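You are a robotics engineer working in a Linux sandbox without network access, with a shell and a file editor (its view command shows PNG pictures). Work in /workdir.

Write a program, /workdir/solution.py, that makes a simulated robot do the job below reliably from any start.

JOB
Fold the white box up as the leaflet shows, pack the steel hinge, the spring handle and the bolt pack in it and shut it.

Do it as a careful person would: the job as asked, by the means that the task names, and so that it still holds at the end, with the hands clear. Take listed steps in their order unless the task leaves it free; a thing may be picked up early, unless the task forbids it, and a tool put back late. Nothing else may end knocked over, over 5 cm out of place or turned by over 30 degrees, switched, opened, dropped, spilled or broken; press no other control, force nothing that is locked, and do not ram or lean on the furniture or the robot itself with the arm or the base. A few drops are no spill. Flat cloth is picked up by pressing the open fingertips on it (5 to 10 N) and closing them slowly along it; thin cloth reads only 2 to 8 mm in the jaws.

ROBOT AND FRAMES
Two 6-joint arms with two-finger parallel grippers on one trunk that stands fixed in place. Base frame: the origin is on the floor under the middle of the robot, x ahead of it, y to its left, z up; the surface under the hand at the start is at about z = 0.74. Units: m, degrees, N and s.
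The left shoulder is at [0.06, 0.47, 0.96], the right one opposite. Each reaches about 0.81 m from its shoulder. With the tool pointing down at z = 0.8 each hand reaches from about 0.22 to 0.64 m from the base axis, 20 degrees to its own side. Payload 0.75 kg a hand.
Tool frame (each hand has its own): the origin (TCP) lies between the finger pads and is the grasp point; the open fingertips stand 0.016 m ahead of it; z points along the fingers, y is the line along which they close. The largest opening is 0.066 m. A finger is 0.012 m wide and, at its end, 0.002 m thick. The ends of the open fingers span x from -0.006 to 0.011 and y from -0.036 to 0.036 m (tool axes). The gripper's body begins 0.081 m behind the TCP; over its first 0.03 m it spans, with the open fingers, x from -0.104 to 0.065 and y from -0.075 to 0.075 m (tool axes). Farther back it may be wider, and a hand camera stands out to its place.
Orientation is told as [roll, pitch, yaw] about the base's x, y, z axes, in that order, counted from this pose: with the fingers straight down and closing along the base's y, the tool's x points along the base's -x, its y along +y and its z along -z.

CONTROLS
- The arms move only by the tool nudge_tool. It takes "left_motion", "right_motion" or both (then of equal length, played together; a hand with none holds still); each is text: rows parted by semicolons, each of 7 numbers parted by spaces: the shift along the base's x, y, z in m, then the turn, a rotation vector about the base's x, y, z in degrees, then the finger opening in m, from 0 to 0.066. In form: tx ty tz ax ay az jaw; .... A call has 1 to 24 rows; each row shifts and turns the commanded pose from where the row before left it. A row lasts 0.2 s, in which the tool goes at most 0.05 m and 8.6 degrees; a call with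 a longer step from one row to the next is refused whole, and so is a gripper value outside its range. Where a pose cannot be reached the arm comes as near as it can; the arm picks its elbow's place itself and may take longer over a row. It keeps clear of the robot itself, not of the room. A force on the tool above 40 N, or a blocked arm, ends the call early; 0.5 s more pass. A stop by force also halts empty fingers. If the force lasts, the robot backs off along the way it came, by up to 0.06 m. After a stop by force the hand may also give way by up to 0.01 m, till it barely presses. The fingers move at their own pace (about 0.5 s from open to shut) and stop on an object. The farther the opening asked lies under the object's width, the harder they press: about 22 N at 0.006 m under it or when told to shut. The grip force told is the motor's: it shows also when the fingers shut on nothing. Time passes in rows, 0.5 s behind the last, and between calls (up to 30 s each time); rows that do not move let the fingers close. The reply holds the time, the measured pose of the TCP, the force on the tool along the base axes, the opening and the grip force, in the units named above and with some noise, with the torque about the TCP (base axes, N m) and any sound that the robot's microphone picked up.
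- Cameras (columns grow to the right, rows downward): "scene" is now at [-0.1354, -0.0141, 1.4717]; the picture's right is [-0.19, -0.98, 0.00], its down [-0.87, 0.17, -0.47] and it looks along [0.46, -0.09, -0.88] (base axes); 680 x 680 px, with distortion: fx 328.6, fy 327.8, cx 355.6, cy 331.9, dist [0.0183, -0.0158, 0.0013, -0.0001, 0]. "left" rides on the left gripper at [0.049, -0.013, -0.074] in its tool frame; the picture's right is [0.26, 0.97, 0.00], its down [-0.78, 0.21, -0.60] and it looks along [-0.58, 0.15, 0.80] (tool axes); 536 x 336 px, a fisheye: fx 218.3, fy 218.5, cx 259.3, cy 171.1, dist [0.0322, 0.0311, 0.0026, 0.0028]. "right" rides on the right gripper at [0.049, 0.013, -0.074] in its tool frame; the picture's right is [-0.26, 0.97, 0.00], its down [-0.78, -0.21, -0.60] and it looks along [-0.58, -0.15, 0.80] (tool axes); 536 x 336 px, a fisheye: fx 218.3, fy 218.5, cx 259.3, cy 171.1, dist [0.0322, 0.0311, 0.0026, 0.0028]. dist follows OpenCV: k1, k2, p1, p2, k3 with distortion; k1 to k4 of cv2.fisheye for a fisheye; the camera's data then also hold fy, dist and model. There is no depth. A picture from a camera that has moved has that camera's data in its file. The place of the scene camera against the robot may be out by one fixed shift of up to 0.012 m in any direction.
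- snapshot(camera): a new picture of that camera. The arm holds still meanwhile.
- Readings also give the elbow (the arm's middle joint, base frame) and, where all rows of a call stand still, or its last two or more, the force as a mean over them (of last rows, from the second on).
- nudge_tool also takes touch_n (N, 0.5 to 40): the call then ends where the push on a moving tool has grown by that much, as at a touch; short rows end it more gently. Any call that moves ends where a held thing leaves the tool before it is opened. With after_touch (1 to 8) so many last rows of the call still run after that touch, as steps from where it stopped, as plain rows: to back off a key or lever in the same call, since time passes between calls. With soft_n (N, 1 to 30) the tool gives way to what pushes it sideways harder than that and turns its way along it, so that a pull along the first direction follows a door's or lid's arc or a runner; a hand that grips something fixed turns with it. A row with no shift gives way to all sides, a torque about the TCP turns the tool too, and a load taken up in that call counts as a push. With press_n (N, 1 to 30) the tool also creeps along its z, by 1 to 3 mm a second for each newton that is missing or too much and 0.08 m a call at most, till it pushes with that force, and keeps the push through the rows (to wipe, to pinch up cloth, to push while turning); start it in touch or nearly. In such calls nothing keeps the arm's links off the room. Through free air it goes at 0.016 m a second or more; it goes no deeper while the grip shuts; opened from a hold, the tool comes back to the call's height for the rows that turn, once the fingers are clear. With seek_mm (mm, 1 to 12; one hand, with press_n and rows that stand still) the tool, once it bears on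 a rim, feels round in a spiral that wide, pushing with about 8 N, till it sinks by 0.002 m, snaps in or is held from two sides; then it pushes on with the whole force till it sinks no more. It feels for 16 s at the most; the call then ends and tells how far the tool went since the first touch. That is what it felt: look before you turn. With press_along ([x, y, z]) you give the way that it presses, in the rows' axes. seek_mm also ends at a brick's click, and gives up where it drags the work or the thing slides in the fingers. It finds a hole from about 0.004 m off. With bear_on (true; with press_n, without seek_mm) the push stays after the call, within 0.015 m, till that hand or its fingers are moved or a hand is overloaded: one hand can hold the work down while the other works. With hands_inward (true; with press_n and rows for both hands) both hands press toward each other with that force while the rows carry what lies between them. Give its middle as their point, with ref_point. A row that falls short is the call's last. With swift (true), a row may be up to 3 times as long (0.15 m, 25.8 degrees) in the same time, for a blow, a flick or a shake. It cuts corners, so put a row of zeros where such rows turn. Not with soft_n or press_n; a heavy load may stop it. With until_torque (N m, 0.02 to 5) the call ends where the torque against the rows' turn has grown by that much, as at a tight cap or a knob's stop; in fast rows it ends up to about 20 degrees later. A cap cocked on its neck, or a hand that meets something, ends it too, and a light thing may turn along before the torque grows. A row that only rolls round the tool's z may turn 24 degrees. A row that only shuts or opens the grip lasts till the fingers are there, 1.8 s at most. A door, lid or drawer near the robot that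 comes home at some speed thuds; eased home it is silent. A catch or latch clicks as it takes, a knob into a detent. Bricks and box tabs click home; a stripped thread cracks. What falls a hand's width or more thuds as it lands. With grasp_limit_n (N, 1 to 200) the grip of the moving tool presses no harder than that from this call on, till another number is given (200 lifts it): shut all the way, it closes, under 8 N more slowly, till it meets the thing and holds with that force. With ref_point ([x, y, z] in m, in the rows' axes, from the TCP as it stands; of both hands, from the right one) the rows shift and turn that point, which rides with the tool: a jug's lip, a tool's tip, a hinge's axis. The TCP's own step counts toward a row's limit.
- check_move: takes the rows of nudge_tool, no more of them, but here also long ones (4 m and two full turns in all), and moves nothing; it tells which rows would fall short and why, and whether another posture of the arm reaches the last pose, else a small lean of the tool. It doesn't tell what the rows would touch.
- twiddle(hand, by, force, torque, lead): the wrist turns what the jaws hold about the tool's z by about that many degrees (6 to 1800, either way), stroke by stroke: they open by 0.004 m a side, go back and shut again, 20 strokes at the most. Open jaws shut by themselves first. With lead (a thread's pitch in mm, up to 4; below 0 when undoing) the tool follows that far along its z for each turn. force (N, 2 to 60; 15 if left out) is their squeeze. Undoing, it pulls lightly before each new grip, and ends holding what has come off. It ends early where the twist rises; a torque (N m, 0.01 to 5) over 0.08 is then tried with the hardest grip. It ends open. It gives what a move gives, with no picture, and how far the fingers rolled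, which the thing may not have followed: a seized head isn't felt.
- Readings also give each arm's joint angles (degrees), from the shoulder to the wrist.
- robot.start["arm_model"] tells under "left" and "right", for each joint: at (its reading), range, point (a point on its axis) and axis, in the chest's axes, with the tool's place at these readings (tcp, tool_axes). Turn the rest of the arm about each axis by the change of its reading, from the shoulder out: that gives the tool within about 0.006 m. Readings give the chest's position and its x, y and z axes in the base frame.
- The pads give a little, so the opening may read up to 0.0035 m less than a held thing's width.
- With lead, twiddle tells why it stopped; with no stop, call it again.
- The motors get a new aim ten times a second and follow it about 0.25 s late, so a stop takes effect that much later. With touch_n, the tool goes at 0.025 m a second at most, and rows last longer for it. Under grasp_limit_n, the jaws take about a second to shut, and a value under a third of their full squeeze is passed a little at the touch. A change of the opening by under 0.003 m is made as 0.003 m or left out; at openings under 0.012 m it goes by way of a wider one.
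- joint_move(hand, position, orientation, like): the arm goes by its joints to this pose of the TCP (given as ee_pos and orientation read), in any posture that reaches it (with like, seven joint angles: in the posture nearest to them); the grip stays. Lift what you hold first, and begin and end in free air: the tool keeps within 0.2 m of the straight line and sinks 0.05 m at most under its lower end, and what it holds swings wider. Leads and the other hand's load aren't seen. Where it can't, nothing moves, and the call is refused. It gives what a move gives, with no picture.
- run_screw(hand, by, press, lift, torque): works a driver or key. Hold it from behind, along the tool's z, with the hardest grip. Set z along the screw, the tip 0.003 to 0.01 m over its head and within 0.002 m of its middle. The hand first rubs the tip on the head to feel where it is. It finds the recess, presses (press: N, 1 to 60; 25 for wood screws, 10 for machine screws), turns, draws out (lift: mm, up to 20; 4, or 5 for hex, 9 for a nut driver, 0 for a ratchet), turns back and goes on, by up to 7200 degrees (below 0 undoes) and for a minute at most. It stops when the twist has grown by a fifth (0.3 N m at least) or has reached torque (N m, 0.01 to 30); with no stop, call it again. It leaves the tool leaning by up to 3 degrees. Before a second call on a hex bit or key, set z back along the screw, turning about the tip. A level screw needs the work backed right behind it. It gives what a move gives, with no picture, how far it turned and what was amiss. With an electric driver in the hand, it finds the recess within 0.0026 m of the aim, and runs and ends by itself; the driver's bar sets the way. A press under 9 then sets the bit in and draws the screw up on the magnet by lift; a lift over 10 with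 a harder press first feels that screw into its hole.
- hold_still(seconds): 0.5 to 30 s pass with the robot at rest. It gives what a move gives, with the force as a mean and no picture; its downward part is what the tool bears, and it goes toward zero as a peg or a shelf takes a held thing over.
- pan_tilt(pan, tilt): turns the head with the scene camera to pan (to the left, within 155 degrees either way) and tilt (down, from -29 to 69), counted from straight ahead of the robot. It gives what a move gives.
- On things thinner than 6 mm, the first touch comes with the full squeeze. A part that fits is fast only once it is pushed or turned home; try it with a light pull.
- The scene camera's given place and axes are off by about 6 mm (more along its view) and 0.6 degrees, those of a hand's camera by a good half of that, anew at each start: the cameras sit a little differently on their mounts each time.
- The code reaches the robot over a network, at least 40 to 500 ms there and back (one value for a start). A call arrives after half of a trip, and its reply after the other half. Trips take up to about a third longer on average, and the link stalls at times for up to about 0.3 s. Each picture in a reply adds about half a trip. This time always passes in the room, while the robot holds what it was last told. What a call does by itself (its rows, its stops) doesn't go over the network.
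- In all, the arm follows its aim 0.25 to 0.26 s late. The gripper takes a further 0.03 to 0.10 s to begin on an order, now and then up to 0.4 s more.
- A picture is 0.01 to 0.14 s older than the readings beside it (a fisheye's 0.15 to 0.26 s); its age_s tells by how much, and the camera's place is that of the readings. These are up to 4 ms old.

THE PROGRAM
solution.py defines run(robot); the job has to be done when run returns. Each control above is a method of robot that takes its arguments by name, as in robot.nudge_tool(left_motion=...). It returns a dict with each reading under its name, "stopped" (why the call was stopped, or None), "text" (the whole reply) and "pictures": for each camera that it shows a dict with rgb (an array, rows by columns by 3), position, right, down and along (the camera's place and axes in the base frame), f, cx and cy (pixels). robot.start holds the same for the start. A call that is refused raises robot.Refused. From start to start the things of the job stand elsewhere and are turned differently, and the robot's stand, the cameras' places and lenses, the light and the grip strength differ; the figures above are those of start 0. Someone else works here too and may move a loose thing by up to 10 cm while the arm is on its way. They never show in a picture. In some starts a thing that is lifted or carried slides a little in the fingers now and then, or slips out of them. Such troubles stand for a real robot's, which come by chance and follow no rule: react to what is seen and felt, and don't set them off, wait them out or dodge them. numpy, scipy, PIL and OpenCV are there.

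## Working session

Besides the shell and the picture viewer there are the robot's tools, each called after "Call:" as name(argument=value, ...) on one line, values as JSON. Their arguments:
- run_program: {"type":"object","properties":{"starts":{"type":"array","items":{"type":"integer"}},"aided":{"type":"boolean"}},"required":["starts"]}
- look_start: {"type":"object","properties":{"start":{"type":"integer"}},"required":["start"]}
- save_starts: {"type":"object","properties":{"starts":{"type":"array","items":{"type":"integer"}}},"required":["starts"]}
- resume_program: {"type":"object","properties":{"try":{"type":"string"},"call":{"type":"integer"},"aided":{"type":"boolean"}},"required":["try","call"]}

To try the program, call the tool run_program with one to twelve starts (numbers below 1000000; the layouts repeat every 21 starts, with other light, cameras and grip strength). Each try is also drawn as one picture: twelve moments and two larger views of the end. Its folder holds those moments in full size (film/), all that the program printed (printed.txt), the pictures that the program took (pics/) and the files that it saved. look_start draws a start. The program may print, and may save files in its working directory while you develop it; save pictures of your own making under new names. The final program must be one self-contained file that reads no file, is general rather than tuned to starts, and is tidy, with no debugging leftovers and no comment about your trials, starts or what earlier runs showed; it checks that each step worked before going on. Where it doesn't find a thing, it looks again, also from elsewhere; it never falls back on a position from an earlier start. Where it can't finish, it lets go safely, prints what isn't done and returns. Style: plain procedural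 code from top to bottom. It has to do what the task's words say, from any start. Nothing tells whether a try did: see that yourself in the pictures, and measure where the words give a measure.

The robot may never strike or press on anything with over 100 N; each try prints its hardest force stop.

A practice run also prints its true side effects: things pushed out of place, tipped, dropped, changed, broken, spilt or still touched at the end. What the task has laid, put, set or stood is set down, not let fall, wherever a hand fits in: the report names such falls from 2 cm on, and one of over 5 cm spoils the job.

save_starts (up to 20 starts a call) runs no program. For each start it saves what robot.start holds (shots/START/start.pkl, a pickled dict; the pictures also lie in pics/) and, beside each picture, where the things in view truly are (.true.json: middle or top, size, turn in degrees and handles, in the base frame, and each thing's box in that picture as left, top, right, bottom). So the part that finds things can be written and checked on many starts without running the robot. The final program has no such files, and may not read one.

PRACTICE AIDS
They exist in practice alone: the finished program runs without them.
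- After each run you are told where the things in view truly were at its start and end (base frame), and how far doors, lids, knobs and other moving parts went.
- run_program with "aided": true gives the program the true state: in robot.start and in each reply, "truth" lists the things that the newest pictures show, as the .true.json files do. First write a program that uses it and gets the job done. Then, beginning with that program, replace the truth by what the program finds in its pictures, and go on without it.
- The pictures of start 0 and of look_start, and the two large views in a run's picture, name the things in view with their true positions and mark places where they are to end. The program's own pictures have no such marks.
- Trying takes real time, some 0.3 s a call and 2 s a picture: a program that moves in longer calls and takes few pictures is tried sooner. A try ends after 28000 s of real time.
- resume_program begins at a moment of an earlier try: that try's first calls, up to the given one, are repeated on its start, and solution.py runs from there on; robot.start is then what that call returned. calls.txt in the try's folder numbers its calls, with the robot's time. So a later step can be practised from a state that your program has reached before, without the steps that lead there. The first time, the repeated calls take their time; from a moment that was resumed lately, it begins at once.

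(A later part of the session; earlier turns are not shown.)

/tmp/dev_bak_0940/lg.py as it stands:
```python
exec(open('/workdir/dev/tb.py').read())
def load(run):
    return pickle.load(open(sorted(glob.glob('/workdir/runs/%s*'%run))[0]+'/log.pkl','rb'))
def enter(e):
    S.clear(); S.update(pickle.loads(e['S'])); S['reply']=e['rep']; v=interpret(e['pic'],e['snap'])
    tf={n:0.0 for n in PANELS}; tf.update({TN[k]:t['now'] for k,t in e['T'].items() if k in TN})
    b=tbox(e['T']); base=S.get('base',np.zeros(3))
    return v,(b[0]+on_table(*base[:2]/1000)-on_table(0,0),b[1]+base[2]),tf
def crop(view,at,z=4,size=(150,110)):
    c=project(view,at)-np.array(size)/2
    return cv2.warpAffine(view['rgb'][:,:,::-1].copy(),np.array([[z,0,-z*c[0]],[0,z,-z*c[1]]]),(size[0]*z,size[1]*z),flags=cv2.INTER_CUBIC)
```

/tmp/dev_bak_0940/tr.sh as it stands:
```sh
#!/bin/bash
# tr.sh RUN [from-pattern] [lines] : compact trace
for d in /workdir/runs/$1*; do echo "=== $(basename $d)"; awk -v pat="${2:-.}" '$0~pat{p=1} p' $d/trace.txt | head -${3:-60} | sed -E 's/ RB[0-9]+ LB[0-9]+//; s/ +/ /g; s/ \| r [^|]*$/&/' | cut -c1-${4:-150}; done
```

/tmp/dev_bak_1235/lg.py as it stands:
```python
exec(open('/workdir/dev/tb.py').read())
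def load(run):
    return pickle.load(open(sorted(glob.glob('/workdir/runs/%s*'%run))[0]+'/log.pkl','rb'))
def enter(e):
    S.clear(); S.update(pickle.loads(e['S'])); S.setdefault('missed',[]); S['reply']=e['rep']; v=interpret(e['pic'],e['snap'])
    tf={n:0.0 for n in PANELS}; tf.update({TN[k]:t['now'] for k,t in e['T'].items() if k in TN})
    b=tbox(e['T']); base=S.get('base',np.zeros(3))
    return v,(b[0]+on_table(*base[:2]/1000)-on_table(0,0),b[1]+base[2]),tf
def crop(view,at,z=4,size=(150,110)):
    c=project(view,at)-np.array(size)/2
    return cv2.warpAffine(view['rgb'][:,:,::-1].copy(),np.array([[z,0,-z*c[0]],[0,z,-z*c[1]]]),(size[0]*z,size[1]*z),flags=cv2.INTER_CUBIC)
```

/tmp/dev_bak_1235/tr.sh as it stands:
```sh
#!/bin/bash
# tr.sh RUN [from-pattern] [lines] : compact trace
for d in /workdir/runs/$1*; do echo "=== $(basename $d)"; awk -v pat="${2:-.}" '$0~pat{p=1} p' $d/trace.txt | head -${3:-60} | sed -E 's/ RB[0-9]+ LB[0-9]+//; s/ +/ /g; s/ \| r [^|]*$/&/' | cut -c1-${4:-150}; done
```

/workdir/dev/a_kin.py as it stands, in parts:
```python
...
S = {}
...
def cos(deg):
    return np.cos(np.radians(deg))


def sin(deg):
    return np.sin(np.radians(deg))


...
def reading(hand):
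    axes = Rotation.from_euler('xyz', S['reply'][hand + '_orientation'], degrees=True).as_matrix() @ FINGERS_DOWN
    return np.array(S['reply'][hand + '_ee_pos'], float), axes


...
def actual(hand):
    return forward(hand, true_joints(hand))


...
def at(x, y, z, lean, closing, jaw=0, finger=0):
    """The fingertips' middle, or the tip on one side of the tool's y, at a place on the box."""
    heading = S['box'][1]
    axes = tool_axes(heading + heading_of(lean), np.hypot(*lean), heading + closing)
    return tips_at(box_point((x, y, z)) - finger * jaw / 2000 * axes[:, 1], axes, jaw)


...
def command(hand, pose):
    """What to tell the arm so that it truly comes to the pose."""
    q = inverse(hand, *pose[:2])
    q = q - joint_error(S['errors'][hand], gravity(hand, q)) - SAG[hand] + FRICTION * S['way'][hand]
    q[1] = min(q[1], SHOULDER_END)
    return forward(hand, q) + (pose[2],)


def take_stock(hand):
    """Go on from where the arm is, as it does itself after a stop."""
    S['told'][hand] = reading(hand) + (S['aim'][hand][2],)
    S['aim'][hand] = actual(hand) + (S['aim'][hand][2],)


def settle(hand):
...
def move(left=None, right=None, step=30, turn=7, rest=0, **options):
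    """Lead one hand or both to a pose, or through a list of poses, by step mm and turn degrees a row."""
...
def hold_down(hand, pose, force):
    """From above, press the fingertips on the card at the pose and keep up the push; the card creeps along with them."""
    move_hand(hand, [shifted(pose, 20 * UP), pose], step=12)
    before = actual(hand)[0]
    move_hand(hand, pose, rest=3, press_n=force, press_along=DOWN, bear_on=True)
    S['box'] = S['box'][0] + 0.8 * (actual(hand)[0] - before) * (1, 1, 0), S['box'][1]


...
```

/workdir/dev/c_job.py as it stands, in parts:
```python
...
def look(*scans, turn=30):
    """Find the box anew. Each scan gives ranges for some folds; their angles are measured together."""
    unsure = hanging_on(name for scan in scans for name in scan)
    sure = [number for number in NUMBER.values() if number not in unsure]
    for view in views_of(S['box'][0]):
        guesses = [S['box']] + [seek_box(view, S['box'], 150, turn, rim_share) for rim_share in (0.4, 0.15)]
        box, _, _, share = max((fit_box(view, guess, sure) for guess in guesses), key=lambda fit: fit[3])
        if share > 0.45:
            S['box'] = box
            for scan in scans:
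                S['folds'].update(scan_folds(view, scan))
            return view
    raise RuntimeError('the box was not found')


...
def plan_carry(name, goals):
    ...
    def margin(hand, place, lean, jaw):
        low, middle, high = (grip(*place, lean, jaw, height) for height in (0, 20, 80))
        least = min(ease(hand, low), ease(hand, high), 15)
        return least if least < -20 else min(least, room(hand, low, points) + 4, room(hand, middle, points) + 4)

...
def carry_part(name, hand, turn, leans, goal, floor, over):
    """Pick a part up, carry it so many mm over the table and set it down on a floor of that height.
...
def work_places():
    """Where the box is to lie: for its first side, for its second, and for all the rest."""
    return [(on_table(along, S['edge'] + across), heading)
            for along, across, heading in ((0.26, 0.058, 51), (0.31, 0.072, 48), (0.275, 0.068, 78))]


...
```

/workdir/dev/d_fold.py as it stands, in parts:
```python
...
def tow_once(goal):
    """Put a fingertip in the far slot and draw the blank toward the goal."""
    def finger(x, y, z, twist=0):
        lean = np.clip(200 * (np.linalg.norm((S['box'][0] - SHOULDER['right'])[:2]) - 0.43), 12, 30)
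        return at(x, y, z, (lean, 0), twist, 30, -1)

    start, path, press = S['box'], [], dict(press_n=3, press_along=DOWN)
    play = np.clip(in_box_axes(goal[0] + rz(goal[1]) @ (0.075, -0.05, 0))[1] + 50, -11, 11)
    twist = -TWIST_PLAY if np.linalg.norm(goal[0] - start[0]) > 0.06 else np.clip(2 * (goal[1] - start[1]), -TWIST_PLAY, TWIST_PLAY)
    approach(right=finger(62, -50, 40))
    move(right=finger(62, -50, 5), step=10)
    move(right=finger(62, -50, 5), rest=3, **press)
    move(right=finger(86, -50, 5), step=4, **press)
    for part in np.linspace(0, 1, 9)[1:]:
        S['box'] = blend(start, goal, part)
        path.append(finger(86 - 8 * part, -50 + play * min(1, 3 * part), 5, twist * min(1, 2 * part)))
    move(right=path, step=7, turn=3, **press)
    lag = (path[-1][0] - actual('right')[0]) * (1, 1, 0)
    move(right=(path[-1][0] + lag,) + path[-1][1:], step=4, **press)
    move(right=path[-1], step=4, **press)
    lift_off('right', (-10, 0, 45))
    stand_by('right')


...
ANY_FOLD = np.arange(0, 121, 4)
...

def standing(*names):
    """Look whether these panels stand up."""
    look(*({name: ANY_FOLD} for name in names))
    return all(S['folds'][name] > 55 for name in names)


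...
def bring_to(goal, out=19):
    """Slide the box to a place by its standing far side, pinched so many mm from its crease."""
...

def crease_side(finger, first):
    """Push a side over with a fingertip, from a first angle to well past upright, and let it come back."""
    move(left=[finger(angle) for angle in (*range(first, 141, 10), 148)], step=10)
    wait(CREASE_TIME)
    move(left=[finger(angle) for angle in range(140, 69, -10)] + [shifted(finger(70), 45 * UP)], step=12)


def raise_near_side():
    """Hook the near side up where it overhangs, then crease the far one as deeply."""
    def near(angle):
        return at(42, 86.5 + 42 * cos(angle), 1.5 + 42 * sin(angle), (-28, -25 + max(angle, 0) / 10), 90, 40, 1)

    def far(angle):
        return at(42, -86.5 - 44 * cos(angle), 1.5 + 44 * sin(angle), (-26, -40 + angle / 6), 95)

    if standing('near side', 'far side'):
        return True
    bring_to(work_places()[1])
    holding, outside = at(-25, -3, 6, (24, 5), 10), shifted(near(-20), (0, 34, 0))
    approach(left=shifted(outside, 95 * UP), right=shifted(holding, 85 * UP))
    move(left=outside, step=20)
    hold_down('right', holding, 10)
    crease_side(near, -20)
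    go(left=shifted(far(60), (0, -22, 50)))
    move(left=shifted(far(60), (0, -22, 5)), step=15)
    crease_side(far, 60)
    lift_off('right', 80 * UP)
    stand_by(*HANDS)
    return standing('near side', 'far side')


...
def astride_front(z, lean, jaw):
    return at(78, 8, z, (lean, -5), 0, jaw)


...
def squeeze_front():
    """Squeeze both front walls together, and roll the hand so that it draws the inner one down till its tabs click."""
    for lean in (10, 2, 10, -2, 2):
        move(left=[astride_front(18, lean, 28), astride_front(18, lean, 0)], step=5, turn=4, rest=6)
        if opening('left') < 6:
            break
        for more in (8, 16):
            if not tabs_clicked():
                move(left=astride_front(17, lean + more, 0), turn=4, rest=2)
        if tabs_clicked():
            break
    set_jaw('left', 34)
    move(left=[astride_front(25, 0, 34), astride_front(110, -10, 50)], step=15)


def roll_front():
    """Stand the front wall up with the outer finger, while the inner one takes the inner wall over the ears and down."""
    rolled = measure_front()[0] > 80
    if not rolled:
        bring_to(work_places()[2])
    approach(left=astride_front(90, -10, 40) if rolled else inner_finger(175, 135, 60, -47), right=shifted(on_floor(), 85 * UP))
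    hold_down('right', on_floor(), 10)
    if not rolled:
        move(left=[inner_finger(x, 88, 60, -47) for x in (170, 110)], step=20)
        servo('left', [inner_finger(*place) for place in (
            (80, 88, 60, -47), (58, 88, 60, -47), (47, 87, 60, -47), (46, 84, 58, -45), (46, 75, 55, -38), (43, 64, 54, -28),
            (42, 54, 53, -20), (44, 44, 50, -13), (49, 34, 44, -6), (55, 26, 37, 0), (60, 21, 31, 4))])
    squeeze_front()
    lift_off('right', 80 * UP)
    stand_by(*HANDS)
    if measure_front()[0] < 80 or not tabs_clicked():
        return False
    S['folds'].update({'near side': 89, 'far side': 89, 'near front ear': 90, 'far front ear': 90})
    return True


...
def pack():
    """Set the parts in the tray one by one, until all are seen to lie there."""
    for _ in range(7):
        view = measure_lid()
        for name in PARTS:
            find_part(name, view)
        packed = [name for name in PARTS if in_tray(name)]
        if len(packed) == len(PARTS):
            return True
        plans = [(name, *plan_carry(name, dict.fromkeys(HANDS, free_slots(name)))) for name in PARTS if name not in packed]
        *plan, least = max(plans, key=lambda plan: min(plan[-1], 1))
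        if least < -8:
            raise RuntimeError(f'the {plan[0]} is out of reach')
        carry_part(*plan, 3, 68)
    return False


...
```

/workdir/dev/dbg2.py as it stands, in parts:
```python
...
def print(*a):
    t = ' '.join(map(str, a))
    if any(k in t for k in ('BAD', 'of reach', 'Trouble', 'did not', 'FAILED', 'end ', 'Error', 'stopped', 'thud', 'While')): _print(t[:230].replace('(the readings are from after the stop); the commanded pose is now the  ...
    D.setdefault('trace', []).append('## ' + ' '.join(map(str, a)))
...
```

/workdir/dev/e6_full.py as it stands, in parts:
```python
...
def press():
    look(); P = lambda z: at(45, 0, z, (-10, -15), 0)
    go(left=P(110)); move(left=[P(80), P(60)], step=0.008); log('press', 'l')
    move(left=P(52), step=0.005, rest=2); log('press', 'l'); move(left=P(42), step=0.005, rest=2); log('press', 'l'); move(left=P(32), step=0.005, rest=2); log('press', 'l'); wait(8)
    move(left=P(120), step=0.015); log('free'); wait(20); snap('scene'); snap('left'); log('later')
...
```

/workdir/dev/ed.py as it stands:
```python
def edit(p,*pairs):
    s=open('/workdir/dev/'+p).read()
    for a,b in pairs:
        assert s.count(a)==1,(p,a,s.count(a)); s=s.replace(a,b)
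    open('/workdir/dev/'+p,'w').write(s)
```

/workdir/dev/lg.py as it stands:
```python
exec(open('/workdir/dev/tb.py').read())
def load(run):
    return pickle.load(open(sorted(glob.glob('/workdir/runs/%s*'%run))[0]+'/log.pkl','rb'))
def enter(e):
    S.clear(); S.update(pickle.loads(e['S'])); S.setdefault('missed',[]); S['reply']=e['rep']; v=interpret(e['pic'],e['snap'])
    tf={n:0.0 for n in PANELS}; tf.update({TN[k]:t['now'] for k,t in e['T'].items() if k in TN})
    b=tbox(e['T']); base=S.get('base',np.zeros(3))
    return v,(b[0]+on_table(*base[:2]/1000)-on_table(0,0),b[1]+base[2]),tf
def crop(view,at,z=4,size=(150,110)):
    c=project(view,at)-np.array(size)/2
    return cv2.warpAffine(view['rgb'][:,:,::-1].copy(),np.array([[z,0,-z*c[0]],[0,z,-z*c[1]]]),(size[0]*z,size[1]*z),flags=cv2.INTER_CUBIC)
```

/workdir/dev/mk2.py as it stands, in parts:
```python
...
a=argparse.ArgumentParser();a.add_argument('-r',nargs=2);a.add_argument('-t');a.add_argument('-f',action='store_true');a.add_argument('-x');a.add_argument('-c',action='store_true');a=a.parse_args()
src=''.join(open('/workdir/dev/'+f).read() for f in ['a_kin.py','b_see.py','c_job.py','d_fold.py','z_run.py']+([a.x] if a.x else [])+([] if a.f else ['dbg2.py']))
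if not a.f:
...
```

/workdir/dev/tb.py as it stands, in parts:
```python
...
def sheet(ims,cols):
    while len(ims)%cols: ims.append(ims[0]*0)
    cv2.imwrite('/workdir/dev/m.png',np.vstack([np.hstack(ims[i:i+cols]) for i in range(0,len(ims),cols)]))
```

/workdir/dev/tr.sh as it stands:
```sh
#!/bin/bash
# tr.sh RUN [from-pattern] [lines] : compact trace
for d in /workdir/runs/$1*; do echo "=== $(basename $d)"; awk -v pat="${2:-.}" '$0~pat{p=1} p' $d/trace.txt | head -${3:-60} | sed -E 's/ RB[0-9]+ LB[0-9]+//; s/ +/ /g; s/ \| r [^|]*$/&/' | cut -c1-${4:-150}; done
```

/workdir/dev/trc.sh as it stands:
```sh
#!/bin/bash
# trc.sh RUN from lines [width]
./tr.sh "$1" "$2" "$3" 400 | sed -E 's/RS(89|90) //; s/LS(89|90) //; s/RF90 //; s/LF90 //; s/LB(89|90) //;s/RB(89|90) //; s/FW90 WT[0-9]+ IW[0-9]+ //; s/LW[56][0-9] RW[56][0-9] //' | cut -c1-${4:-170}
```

```bash
cd /workdir/dev; for r in ../runs/07[2-8]_start*; do if [ -f $r/trace.txt ] && grep -q "stopped in" $r/trace.txt; then echo $(basename $r); grep -A12 "stopped in" $r/trace.txt | grep -E "stopped in|\| l [0-9-]+,[0-9-]+,2[0-9][0-9] " | sed -E 's/^([ 0-9]+) s[^|]*/\1/' | cut -c1-130 | head -6; fi; done
```

```text
072_start51
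##    !! 286 ['stopped in row 4 (left hand): the held thing left the tool; the commanded pose is now the measured one']
296  | l 258,155,240 e -1,-4,19 F -1,-3,1 j66 L-4 | r -418,-21,243 e -1,1,3 F 2,-3,1 j66 L9
##    !! 386 ['stopped in row 15 (left hand): the held thing left the tool; the commanded pose is now the measured one']
389  | l 21,-40,222 e -2,-4,17 F 1,4,1 j26 L-13
391  | l 246,197,228 e 0,-1,8 F -2,-5,1 j66 L-3
072_start98
##    !! 63 ['stopped in row 1 (left hand): the held thing left the tool; the commanded pose is now the measured one']
 69  | l 231,474,230 e 1,-2,10 F 2,-4,1 j66 L6
##    !! 81 ['stopped in row 4 (left hand): the held thing left the tool; the commanded pose is now the measured one']
 86  | l 233,473,228 e 3,-3,8 F 3,-4,1 j66 L6
##    !! 400 ['stopped in row 1 (left hand): the held thing left the tool; the commanded pose is now the measured one']
404  | l 20,-38,218 e -1,-3,12 F 1,3,-0 j26 L-10
075_start98
##    !! 400 ['stopped in row 1 (left hand): the held thing left the tool; the commanded pose is now the measured one']
404  | l 19,-40,213 e -2,-5,13 F 3,6,-1 j26 L-10
406  | l 256,174,229 e -1,-2,9 F -1,-4,2 j66 L-3
##    !! 520 ['stopped in row 3 (left hand): the held thing left the tool; the commanded pose is now the measured one']
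526  | l 264,162,239 e -5,-4,19 F -2,-4,1 j66 L-5 | r -415,32,254 e 4,-2,14 F 2,-3,2 j66 L8
529  | l 269,149,225 e -1,-3,5 F -1,0,2 j66 L-5
076_start98
##    !! 401 ['stopped in row 1 (left hand): the held thing left the tool; the commanded pose is now the measured one']
405  | l 21,-40,212 e -0,-5,14 F 5,9,-2 j26 L-10
407  | l 251,175,228 e -1,-3,8 F -1,-4,2 j66 L-3
078_start253
##    !! 361 ['stopped in row 5 (left hand): the held thing left the tool; the commanded pose is now the measured one']
366  | l -36,-3,203 e -2,-5,15 F -0,-1,-4 j32 L-0
368  | l 251,174,230 e -2,-2,9 F -2,-4,1 j66 L-3
078_start297
##    !! 516 ['stopped in row 1 (left hand): the held thing left the tool; the commanded pose is now the measured one']
522  | l 262,162,237 e -3,-3,16 F -1,-4,1 j66 L-5 | r -408,-12,252 e 3,-0,12 F 2,-3,1 j66 L8
525  | l 256,158,224 e 0,-2,4 F -1,0,3 j66 L-4
078_start367
##    !! 52 ['stopped in row 1 (left hand): the force on the tool passed its limit at 40 N (the readings are from after the stop);
## Trouble while trying to clear_the_way: stopped in row 1 (left hand): the force on the tool passed its limit at 40 N (the readin
 57  | l 386,348,228 e 0,-1,8 F -0,-4,-0 j66 L1
078_start389
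##    !! 404 ['stopped in row 1 (left hand): the held thing left the tool; the commanded pose is now the measured one']
408  | l 21,-41,209 e 0,-6,14 F 3,5,-1 j26 L-10
410  | l 255,176,226 e -2,-2,6 F -1,-4,2 j66 L-3
078_start411
##    !! 303 ['stopped in row 5 (left hand): the held thing left the tool; the commanded pose is now the measured one']
##    !! 375 ['stopped in row 2 (left hand): the held thing left the tool; the commanded pose is now the measured one']
##    !! 378 ['stopped in row 3 (left hand): the held thing left the tool; the commanded pose is now the measured one']
078_start438
##    !! 278 ['stopped in row 1 (left hand): the force on the tool passed its limit at 45 N (the readings are from after the stop)
## While drawing back: stopped in row 1 (left hand): the force on the tool passed its limit at 45 N (the readings are from after t
282  | l 254,148,226 e -2,-0,6 F -2,-4,1 j66 L-4
##    !! 304 ['stopped in row 2 (left hand): the force on the tool passed its limit at 45 N (the readings are from after the stop)
## While drawing back: stopped in row 2 (left hand): the force on the tool passed its limit at 45 N (the readings are from after t
308  | l 253,149,227 e -2,-1,7 F -1,-4,-0 j66 L-4
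078_start454
##    !! 280 ['stopped in row 2 (left hand): the held thing left the tool; the commanded pose is now the measured one']
##    !! 282 ['stopped in row 1 (left hand): the held thing left the tool; the commanded pose is now the measured one']
078_start76
##    !! 277 ['stopped in row 2 (left hand): the held thing left the tool; the commanded pose is now the measured one']
##    !! 280 ['stopped in row 2 (left hand): the held thing left the tool; the commanded pose is now the measured one']
##    !! 463 ['stopped in row 16 (right hand): the force on the tool passed its limit at 40 N (the readings are from after the sto
## Trouble while trying to pack: stopped in row 16 (right hand): the force on the tool passed its limit at 40 N (the readings are 
465  | l 190,711,223 e 0,-2,3 F -1,0,3 j66 L2
473  | l 191,712,224 e 1,-1,4 F -0,-0,3 j66 L2
```

```bash
cd /workdir/dev; cat > t38.py <<'EOF'
exec(open('lg.py').read())
L=load(sys.argv[1]); ims=[]
for e in L:
    if e['n'] not in list(map(int,sys.argv[3:])): continue
    v,b,tf=enter(e); t=e['T'][sys.argv[2]]; print(e['n'],e['snap'],t['centre'],t['yaw'], S['parts'].get(sys.argv[2]))
    ims.append(crop(v,np.array(t['centre']),4,(110,80)) if e['snap']=='scene' else cv2.resize(v['rgb'][:,37:499,::-1],(440,320)))
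sheet(ims[:12],3)
EOF
python3 t38.py 078_start367 'spring handle' 35 38 46 49 60 63
```

```text
35 scene [0.484, 0.043, 0.752] -123.0 None
38 right [0.484, 0.043, 0.752] -123.0 (array([0.49, 0.04, 0.74]), np.float64(55.5))
46 scene [0.573, 0.082, 0.752] -124.0 (array([0.49, 0.04, 0.74]), np.float64(55.5))
49 left [0.573, 0.082, 0.752] -124.0 (array([0.58, 0.08, 0.74]), np.float64(57.0))
60 scene [0.575, 0.082, 0.752] -90.0 (array([0.58, 0.08, 0.74]), np.float64(57.0))
63 left [0.575, 0.082, 0.752] -90.0 (array([0.58, 0.08, 0.74]), np.float64(88.5))
```

View /workdir/dev/m.png

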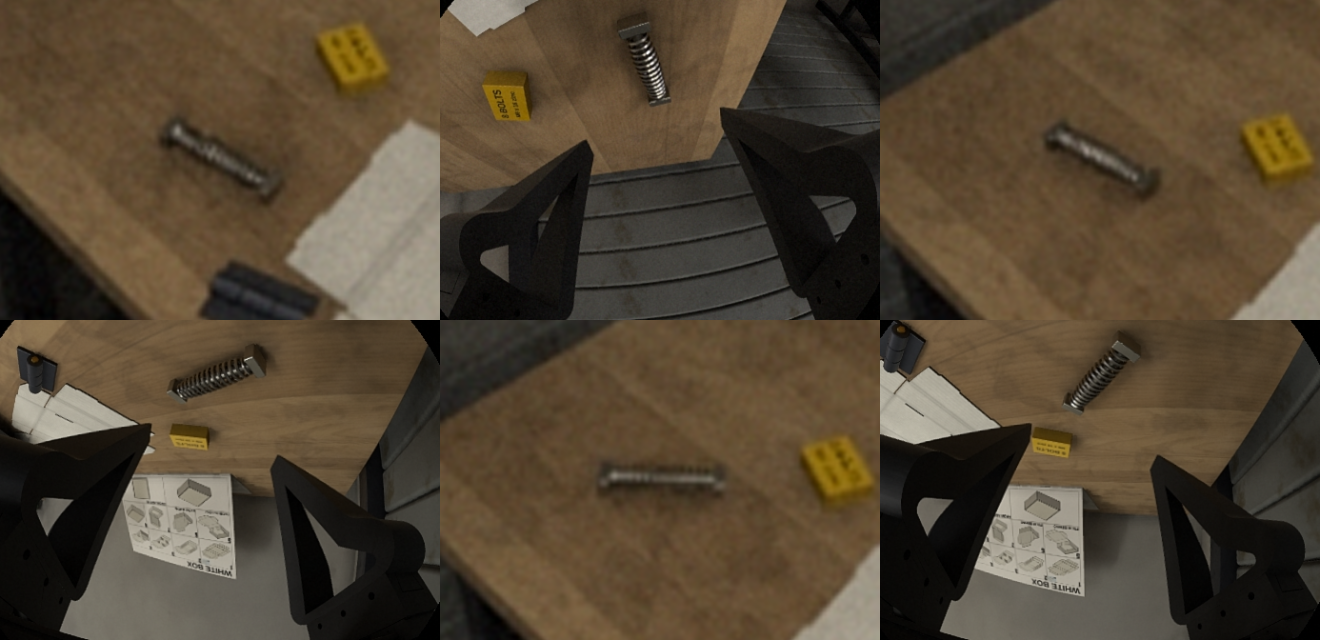

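```bash
cd /workdir/dev; for r in ../runs/078_start*; do echo $(basename $r); awk '/== raise_near_side/{p=1} /== fold_front_ears/{p=0} p' $r/trace.txt | sed -E 's/ +/ /g; s/ (RF|LF|RB|LB)-?[0-9]+//g' | grep -E "RS1[0-9][0-9]|LS1[0-9][0-9]|look|\| l [34][0-9],-[3-7][0-9],[23][0-9] " | cut -c1-110; done
```

```text
078_start231
## 158 look s -1,-0,-0 RS~4 LS~60 | s317 n249 a49 LS66
## 167 look s -1,-1,1 LS~60 | s313 n258 a48 LS66
173 s320 n264 a46 RS136 LS66 | l 43,30,32 e 1,-2,5 F 0,11,7 j41 L-28
178 s322 n264 a46 RS81 LS137 | l 43,-58,38 e 1,-9,13 F -1,6,8 j0 L-26
## 184 look s -1,-1,0 RS~80 LS~76 | s320 n264 a46 RS81 LS79
078_start253
## 171 look s -0,-1,0 RS~4 LS~64 | s305 n262 a49 LS65
177 s315 n265 a48 RS139 LS65 | l 45,30,32 e 2,-1,5 F 2,13,9 j41 L-28
182 s316 n264 a48 RS84 LS137 | l 44,-58,36 e 2,-8,11 F -2,4,7 j0 L-26
## 188 look s -0,-1,0 RS~84 LS~80 | s313 n264 a48 RS84 LS81
078_start275
## 165 look s -0,-1,-1 RS~0 LS~64 | s315 n249 a50 LS65
## 174 look s -0,-0,-1 LS~60 | s312 n262 a49 LS65
180 s319 n267 a47 RS138 LS65 | l 44,30,33 e 1,-1,6 F -0,12,8 j40 L-28
185 s320 n264 a47 RS82 LS137 | l 45,-58,36 e 3,-8,11 F -0,3,7 j0 L-25
## 191 look s -0,-0,-0 RS~84 LS~80 | s317 n265 a47 RS82 LS82
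078_start297
## 247 look s 1,-1,-0 RS~4 LS~64 | s310 n263 a49 LS66
253 s316 n267 a47 RS139 LS65 | l 45,30,33 e 2,-1,6 F 1,13,10 j41 L-28
258 s317 n264 a48 RS83 LS137 | l 45,-57,36 e 3,-8,12 F 0,5,6 j0 L-25
## 264 look s 0,0,-0 RS~84 LS~80 | s314 n264 a48 RS83 LS81
078_start319
## 185 look s -1,-0,-0 RS~4 LS~64 | s313 n262 a50 LS66
191 s319 n267 a49 RS138 LS66 | l 43,30,33 e 0,-1,5 F 0,12,9 j41 L-28
196 s320 n267 a49 RS82 LS137 | l 44,-58,36 e 2,-9,11 F -1,4,7 j0 L-26
## 202 look s -0,-1,-1 RS~84 LS~80 | s317 n267 a49 RS82 LS82
078_start344
## 148 look s -0,0,-0 RS~0 LS~64 | s313 n250 a49 LS66
## 157 look s -0,-0,0 LS~64 | s308 n260 a48 LS66
163 s313 n264 a47 RS140 LS65 | l 45,29,33 e 2,-2,5 F -1,12,10 j41 L-28
168 s313 n261 a48 RS84 LS137 | l 43,-56,36 e 1,-7,11 F -2,4,4 j0 L-26
## 174 look s 0,0,0 RS~84 LS~80 | s311 n262 a48 RS83 LS81
078_start367
## 172 look s 0,-0,-1 RS~4 LS~60 | s306 n251 a50 LS65
## 181 look s -0,-2,-0 LS~60 | s306 n261 a48 LS65
187 s313 n264 a47 RS138 LS65 | l 43,30,32 e 0,-1,5 F -0,12,8 j41 L-28
192 s315 n262 a47 RS82 LS137 | l 44,-57,36 e 2,-7,11 F -1,4,6 j0 L-26
## 198 look s 1,-0,-0 RS~80 LS~80 | s312 n262 a47 RS82 LS81
078_start389
## 195 look s -0,0,-1 RS~0 LS~64 | s310 n268 a49 LS65
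201 s317 n272 a48 RS138 LS65 | l 45,29,34 e 2,-2,7 F -0,11,10 j41 L-28
206 s317 n269 a48 RS82 LS137 | l 41,-57,36 e -1,-8,11 F -2,4,6 j0 L-26
## 212 look s -0,0,-0 RS~84 LS~80 | s315 n269 a48 RS82 LS81
078_start411
## 177 look s -1,0,-0 RS~0 LS~64 | s310 n262 a51 LS66
183 s316 n268 a49 RS136 LS66 | l 42,30,33 e -1,-1,6 F 0,10,7 j41 L-28
188 s317 n267 a49 RS80 LS138 | l 45,-58,37 e 3,-9,12 F 0,2,6 j0 L-26
## 194 look s -1,-0,0 RS~80 LS~80 | s314 n267 a49 RS80 LS82
078_start438
## 147 look s -0,0,0 RS~4 LS~60 | s315 n248 a49 LS65
## 156 look s -0,-1,0 LS~60 | s313 n257 a48 LS65
162 s322 n265 a45 RS134 LS65 | l 42,29,31 e -0,-2,4 F -0,10,5 j40 L-28
167 s322 n265 a45 RS80 LS68 | l 44,-52,27 e 2,-2,2 F -0,8,2 j0 L-25
## 173 look s 0,-0,0 RS~80 LS~64 | s320 n265 a45 RS80 LS67
078_start454
## 150 look s -1,-0,0 RS~4 LS~64 | s317 n250 a49 LS66
## 159 look s 0,-1,-0 LS~60 | s313 n257 a49 LS66
165 s319 n262 a47 RS137 LS66 | l 44,29,32 e 1,-2,5 F -0,11,8 j41 L-28
170 s320 n260 a48 RS81 LS137 | l 44,-58,36 e 2,-8,11 F -1,5,6 j0 L-26
## 176 look s 0,-0,0 RS~80 LS~80 | s317 n260 a48 RS81 LS81
078_start76
## 147 look s -0,-0,0 RS~0 LS~64 | s316 n247 a49 LS66
## 156 look s -0,-0,-0 LS~64 | s314 n256 a49 LS66
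162 s322 n261 a47 RS138 LS65 | l 43,30,32 e 1,-1,5 F 0,12,8 j40 L-28
167 s323 n258 a47 RS82 LS137 | l 45,-58,36 e 3,-8,11 F -0,4,6 j0 L-26
## 173 look s -0,0,0 RS~84 LS~80 | s320 n258 a47 RS82 LS82
```

```bash
cd /workdir/dev; ./trc.sh 078_start454 '== roll_front' 62 150 | sed -E 's/ \| r .*//'; ./trc.sh 078_start231 '== roll_front' 26 150 | sed -E 's/ \| r .*//'
```

```text
=== 078_start454
## == roll_front 264
## 265 front [50, 55, 8] | s286 n259 a76 RS80 LS81 RF82 LF86 FW48 WT57
266 s286 n259 a76 RS80 LS81 RF82 LF86 FW48 WT57 | l 196,6,114 e 1,-4,0 F 0,4,2 j60 L-46
268 s286 n258 a76 RS80 LS81 RF82 LF86 FW48 WT57
269 s291 n258 a76 RS80 LS81 RF82 LF86 FW47 WT57
270 s291 n257 a76 RS80 LS81 RF82 LF86 FW48 WT58 | l 129,8,67 e -2,-2,1 F 1,4,2 j60 L-47
271 s291 n257 a76 RS80 LS81 RF82 LF86 FW61 WT65 | l 102,5,68 e 1,-5,2 F 1,5,4 j60 L-46
272 s291 n257 a76 RS79 LS81 RF84 LF86 FW69 WT69 IW2 | l 82,8,66 e 5,-6,1 F 3,4,2 j60 L-47
273 s291 n257 a76 RS79 LS81 LF88 FW82 WT61 | l 71,7,64 e 7,-8,0 F 4,4,3 j60 L-47
274 s291 n257 a76 RS79 LS81 RF95 LF92 FW85 WT60 | l 69,9,62 e 9,-8,-1 F 2,-1,-5 j58 L-45
275 s291 n257 a76 RS80 LS82 RF101 LF98 FW88 WT62 IW2 | l 66,10,61 e 6,-8,2 F 3,-1,-2 j55 L-38
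276 s291 n257 a76 RS83 LS84 RF106 LF102 | l 62,11,55 e 2,-8,5 F 3,1,1 j55 L-28
277 s291 n257 a76 RS88 LS88 RF102 LF100 FW89 WT83 IW9 | l 63,11,46 e -0,-8,5 F 4,2,3 j52 L-21
278 s291 n257 a76 RS91 LS91 RF95 LF95 FW88 WT96 IW10 | l 65,12,39 e -3,-7,5 F 2,3,3 j50 L-14
279 s292 n257 a76 RS91 LS91 RF91 LF91 FW88 WT95 IW25 | l 68,12,34 e -4,-7,7 F 1,2,5 j44 L-7
## !! 280 ['stopped in row 2 (left hand): the held thing left the tool; the commanded pose is now the measured one']
281 s293 n257 a76 RS91 LS91 FW88 WT97 IW36 | l 70,15,29 e -6,-4,8 F 1,4,-1 j36 L-1
281 s293 n257 a76 RS91 LS91 FW88 WT97 IW36 | l 70,15,29 e -6,-4,8 F 1,4,-1 j36 L-1
## !! 282 ['stopped in row 1 (left hand): the held thing left the tool; the commanded pose is now the measured one']
283 s294 n259 a75 RS91 LS91 FW89 WT97 IW42 | l 74,10,30 e -6,-7,13 F -0,1,3 j31 L3
283 s294 n259 a75 RS91 LS91 FW89 WT97 IW42 | l 74,10,30 e -6,-7,13 F -0,1,3 j31 L3
284 s297 n263 a73 | l 79,2,28 e 1,-6,10 F 6,7,3 j21 L10
285 s297 n264 a73 TILT1 LF91 | l 79,-0,31 e 1,-8,14 F 10,10,8 j24 L17
286 s298 n267 a72 LF91 | l 80,-2,32 e 2,-10,15 F 12,12,8 j27 L25
287 s298 n267 a72 | l 79,-2,32 e 1,-10,13 F 1,-2,0 j17 L1
288 s298 n267 a72 | l 79,-2,31 e 1,-10,15 F 9,7,5 j19 L9
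289 s298 n267 a72 | l 80,-2,32 e 2,-10,15 F 10,9,8 j22 L17
290 s298 n267 a72 | l 79,-2,33 e 1,-9,15 F 0,-4,1 j19 L9
291 s298 n267 a72 | l 80,-3,32 e 2,-10,15 F 12,12,10 j23 L17
292 s298 n267 a72 | l 80,-3,33 e 2,-11,16 F 11,10,9 j26 L25
293 s298 n267 a72 FW89 WT96 IW63 | l 79,-2,32 e 1,-9,14 F 0,-3,-1 j17 L-3
294 s298 n267 a72 | l 79,-2,31 e 2,-10,14 F 9,11,6 j18 L5
295 s298 n267 a72 | l 79,-2,31 e 1,-10,14 F 9,9,5 j21 L13
296 s298 n268 a72 | l 78,-2,31 e 0,-10,13 F -1,-5,0 j18 L1
297 s298 n268 a72 | l 79,-2,31 e 1,-10,14 F 9,9,6 j19 L9
298 s298 n268 a72 | l 80,-2,31 e 2,-10,14 F 10,10,6 j23 L17
299 s298 n268 a72 RF91 | l 76,-2,30 e -2,-9,13 F 6,6,4 j34 L17
300 s298 n267 a72 RS82 LS82 RF82 LF86 FW52 WT62 IW37 | l 72,2,122 e -5,-6,12 F -4,-6,-1 j50 L-11
301 s296 n268 a72 RS82 LS82 RF82 LF86 FW52 WT62 IW37
303 s296 n268 a72 RS82 LS82 RF82 LF86 FW52 WT62 IW37 | l 257,145,239 e -2,-5,19 F -2,-5,0 j66 L-4
## 304 look s -1,-1,1 | s296 n268 a72 RS82 LS82 RF82 LF86 FW52 WT62 IW37
## 304 front [50, 52, 54] | s296 n268 a72 RS82 LS82 RF82 LF86 FW52 WT62 IW37
## It did not yet work to roll_front.
306 s296 n268 a72 RS82 LS82 RF82 LF86 FW52 WT62 IW37 | l 246,175,224 e -1,-4,4 F 0,0,2 j66 L-3
308 s296 n268 a72 RS82 LS82 RF82 LF86 FW52 WT62 IW37
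## 309 front [50, 52, 54] | s296 n268 a72 RS82 LS82 RF82 LF86 FW52 WT62 IW37
310 s296 n268 a72 RS82 LS82 RF82 LF86 FW52 WT62 IW37
312 s296 n268 a72 RS82 LS82 RF82 LF86 FW52 WT62 IW37
313 s296 n268 a72 RS82 LS84 RF82 LF86 FW52 WT62 IW37
314 s281 n260 a77 RS82 LS85 RF82 LF86 FW52 WT62 IW37
315 s280 n259 a78 RS82 LS82 RF82 LF86 FW52 WT62 IW37
316 s280 n259 a78 RS82 LS82 RF82 LF86 FW52 WT62 IW37
317 s280 n259 a78 RS82 LS82 RF82 LF86 FW52 WT62 IW37
## 318 look s -1,0,-0 LS~80 | s280 n259 a78 RS82 LS82 RF82 LF86 FW52 WT62 IW37
319 s280 n259 a78 RS82 LS82 RF82 LF86 FW52 WT62 IW37 | l 195,8,116 e -1,-3,3 F 1,5,2 j60 L-46
321 s280 n259 a78 RS82 LS82 RF82 LF86 FW52 WT62 IW37
322 s284 n258 a77 RS82 LS82 RF82 LF86 FW51 WT61 IW37
323 s284 n259 a77 RS82 LS82 RF82 LF86 FW51 WT61 IW37 | l 129,8,71 e -2,-2,5 F 1,5,2 j60 L-47
324 s284 n259 a77 RS82 LS82 RF82 LF86 FW51 WT61 IW37 | l 100,7,69 e -1,-3,3 F 2,4,2 j60 L-46
325 s284 n259 a77 RS81 LS82 RF84 LF86 FW65 WT62 IW37 | l 85,3,73 e 6,-10,8 F 9,10,16 j59 L-47
326 s284 n259 a77 RS82 LS83 RF104 LF101 | l 64,3,78 e 0,-14,17 F 3,5,16 j58 L-48
327 s284 n259 a77 RS82 LS82 RF88 LF88 FW82 WT55 IW33 | l 70,4,77 e 5,-18,18 F 1,-8,6 j59 L-46
=== 078_start231
## == roll_front 272
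## 273 front [42, 55, 8] | s288 n260 a74 RS79 LS82 RF81 LF87 FW47 WT56
274 s288 n260 a74 RS79 LS82 RF81 LF87 FW47 WT56 | l 196,7,116 e 1,-4,3 F 0,4,2 j60 L-46
276 s288 n260 a74 RS79 LS82 RF81 LF87 FW47 WT56
277 s291 n259 a74 RS79 LS82 RF81 LF87 FW46 WT56
278 s293 n259 a74 RS79 LS82 RF81 LF87 FW46 WT56 | l 132,6,68 e 1,-4,2 F 1,4,3 j60 L-46
279 s293 n259 a74 RS79 LS82 RF82 LF87 FW60 WT64 | l 103,6,68 e 3,-5,2 F 3,5,3 j60 L-47
280 s293 n259 a74 RS78 LS82 RF84 LF87 FW69 WT68 IW2 | l 81,7,67 e 4,-6,2 F 2,4,2 j60 L-47
281 s293 n259 a74 RS78 LS82 RF89 LF88 FW80 WT62 IW2 | l 71,7,65 e 7,-8,2 F 4,5,4 j60 L-46
282 s293 n259 a74 RS78 LS82 RF95 LF91 FW85 WT60 IW2 | l 68,9,63 e 7,-9,2 F 2,-1,-4 j57 L-44
283 s293 n259 a74 RS79 LS82 RF100 LF95 FW88 WT60 IW5 | l 65,10,62 e 5,-9,6 F 2,-1,-2 j54 L-38
284 s293 n259 a74 RS83 LS85 RF105 LF97 FW89 WT71 IW7 | l 62,11,55 e 1,-9,8 F 1,-0,1 j55 L-29
285 s293 n258 a74 RS88 LS88 RF102 LF94 FW87 WT86 IW8 | l 64,13,46 e -0,-6,6 F 2,3,4 j55 L-20
286 s293 n258 a74 RS92 RF97 LF91 FW86 WT94 IW12 | l 65,14,41 e -3,-5,7 F 3,5,6 j50 L-14
287 s293 n258 a74 RS92 RF96 LF89 FW87 WT89 IW26 | l 66,13,38 e -7,-4,12 F 4,8,12 j44 L-7
288 s294 n259 a74 FW88 WT96 IW39 | l 69,15,28 e -10,-1,7 F 0,4,4 j37 L-1
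289 s294 n259 a74 FW89 WT97 IW53 | l 74,14,24 e -10,-0,7 F 1,6,5 j30 L3
290 s296 n262 a72 TILT1 RF92 LF92 FW91 WT77 IW89 | l 78,5,24 e 0,-3,6 F 6,7,6 j19 L10
## !! 291 ['heard: click, click']
291 s297 n264 a71 TILT1 | l 83,2,23 e 6,-6,6 F 11,11,8 j15 L18
292 s297 n264 a71 | l 77,6,20 e -1,-2,3 F 4,3,2 j34 L18
293 s297 n264 a71 | l 78,8,111 e -0,-0,1 F -4,-7,-3 j50 L-10
294 s296 n264 a71
296 s296 n264 a71 | l 252,160,227 e -0,0,7 F -2,-4,0 j66 L-3
## 297 look s -1,-0,1 | s296 n264 a71 FW90 WT81 IW98
## 297 front [90, 80, 100] | s296 n264 a71 FW90 WT81 IW98
```

```bash
cd /workdir/dev; cp -r /workdir/dev /tmp/dev_bak_1330; python3 - <<'EOF'
from ed import edit
edit('a_kin.py',
('''    """Go on from where the arm is, as it does itself after a stop."""
    S['told'][hand] = reading(hand) + (S['aim'][hand][2],)
    S['aim'][hand] = actual(hand) + (S['aim'][hand][2],)
''','''    """Go on from where the arm is, as it does itself after a stop."""
    S['way'][hand] = np.zeros(6)
    S['aim'][hand] = actual(hand) + (S['aim'][hand][2],)
    S['told'][hand] = command(hand, S['aim'][hand])
'''))
edit('c_job.py',
('for height in (0, 20, 80))','for height in (0, 20, 100))'),
('        if share > 0.45:\n',"        if share > (0.45 if view['camera'] == 'scene' else 0.6):\n"))
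edit('d_fold.py',
('carry_part(*plan, 3, 68)','carry_part(*plan, 3, 92)'),
('''def standing(*names):
    """Look whether these panels stand up."""
    look(*({name: ANY_FOLD} for name in names))
    return all(S['folds'][name] > 55 for name in names)''','''def standing(*names, above=55):
    """Look whether these panels stand up."""
    look(*({name: ANY_FOLD} for name in names))
    return all(S['folds'][name] > above for name in names)'''),
('''def crease_side(finger, first):''','''def crease_side(finger, first, last):'''),
('(*range(first, 141, 10), 148)]','(*range(first, last - 5, 10), last)]'),
('at(42, -86.5 - 44 * cos(angle), 1.5 + 44 * sin(angle), (-26, -40 + angle / 6), 95)','at(42, -91.5 - 40 * cos(angle), 1.5 + 40 * sin(angle), (-26, -40 + angle / 6), 95)'),
('''    if standing('near side', 'far side'):
        return True
    bring_to(work_places()[1])''','''    if standing('near side', 'far side', above=70):
        return True
    bring_to(work_places()[1])'''),
('''    move(left=outside, step=20)
    hold_down('right', holding, 10)
    crease_side(near, -20)
''','''    hold_down('right', holding, 10)
    if S['folds']['near side'] <= 70:
        move(left=outside, step=20)
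        crease_side(near, -20, 148)
'''),
('crease_side(far, 60)','crease_side(far, 60, 157)'),
('''    return standing('near side', 'far side')
''','''    return standing('near side', 'far side', above=70)
'''),
('(44, 44, 50, -13), (49, 34, 44, -6), (55, 26, 37, 0), (60, 21, 31, 4))','(43, 43, 51, -13), (46, 32, 46, -6), (51, 23, 40, 0), (57, 17, 34, 4))'),
('[astride_front(18, lean, 28), astride_front(18, lean, 0)]','[astride_front(14, lean, 30), astride_front(14, lean, 0)]'),
('astride_front(17, lean + more, 0)','astride_front(14, lean + more, 0)'),
('''    move(right=path, step=7, turn=3, **press)
''','''    press['press_n'] = 7
    move(right=path, step=7, turn=3, **press)
'''))
EOF
./mk2.py -t first_survey,clear_the_way,tow
```

```text
(no output)
```

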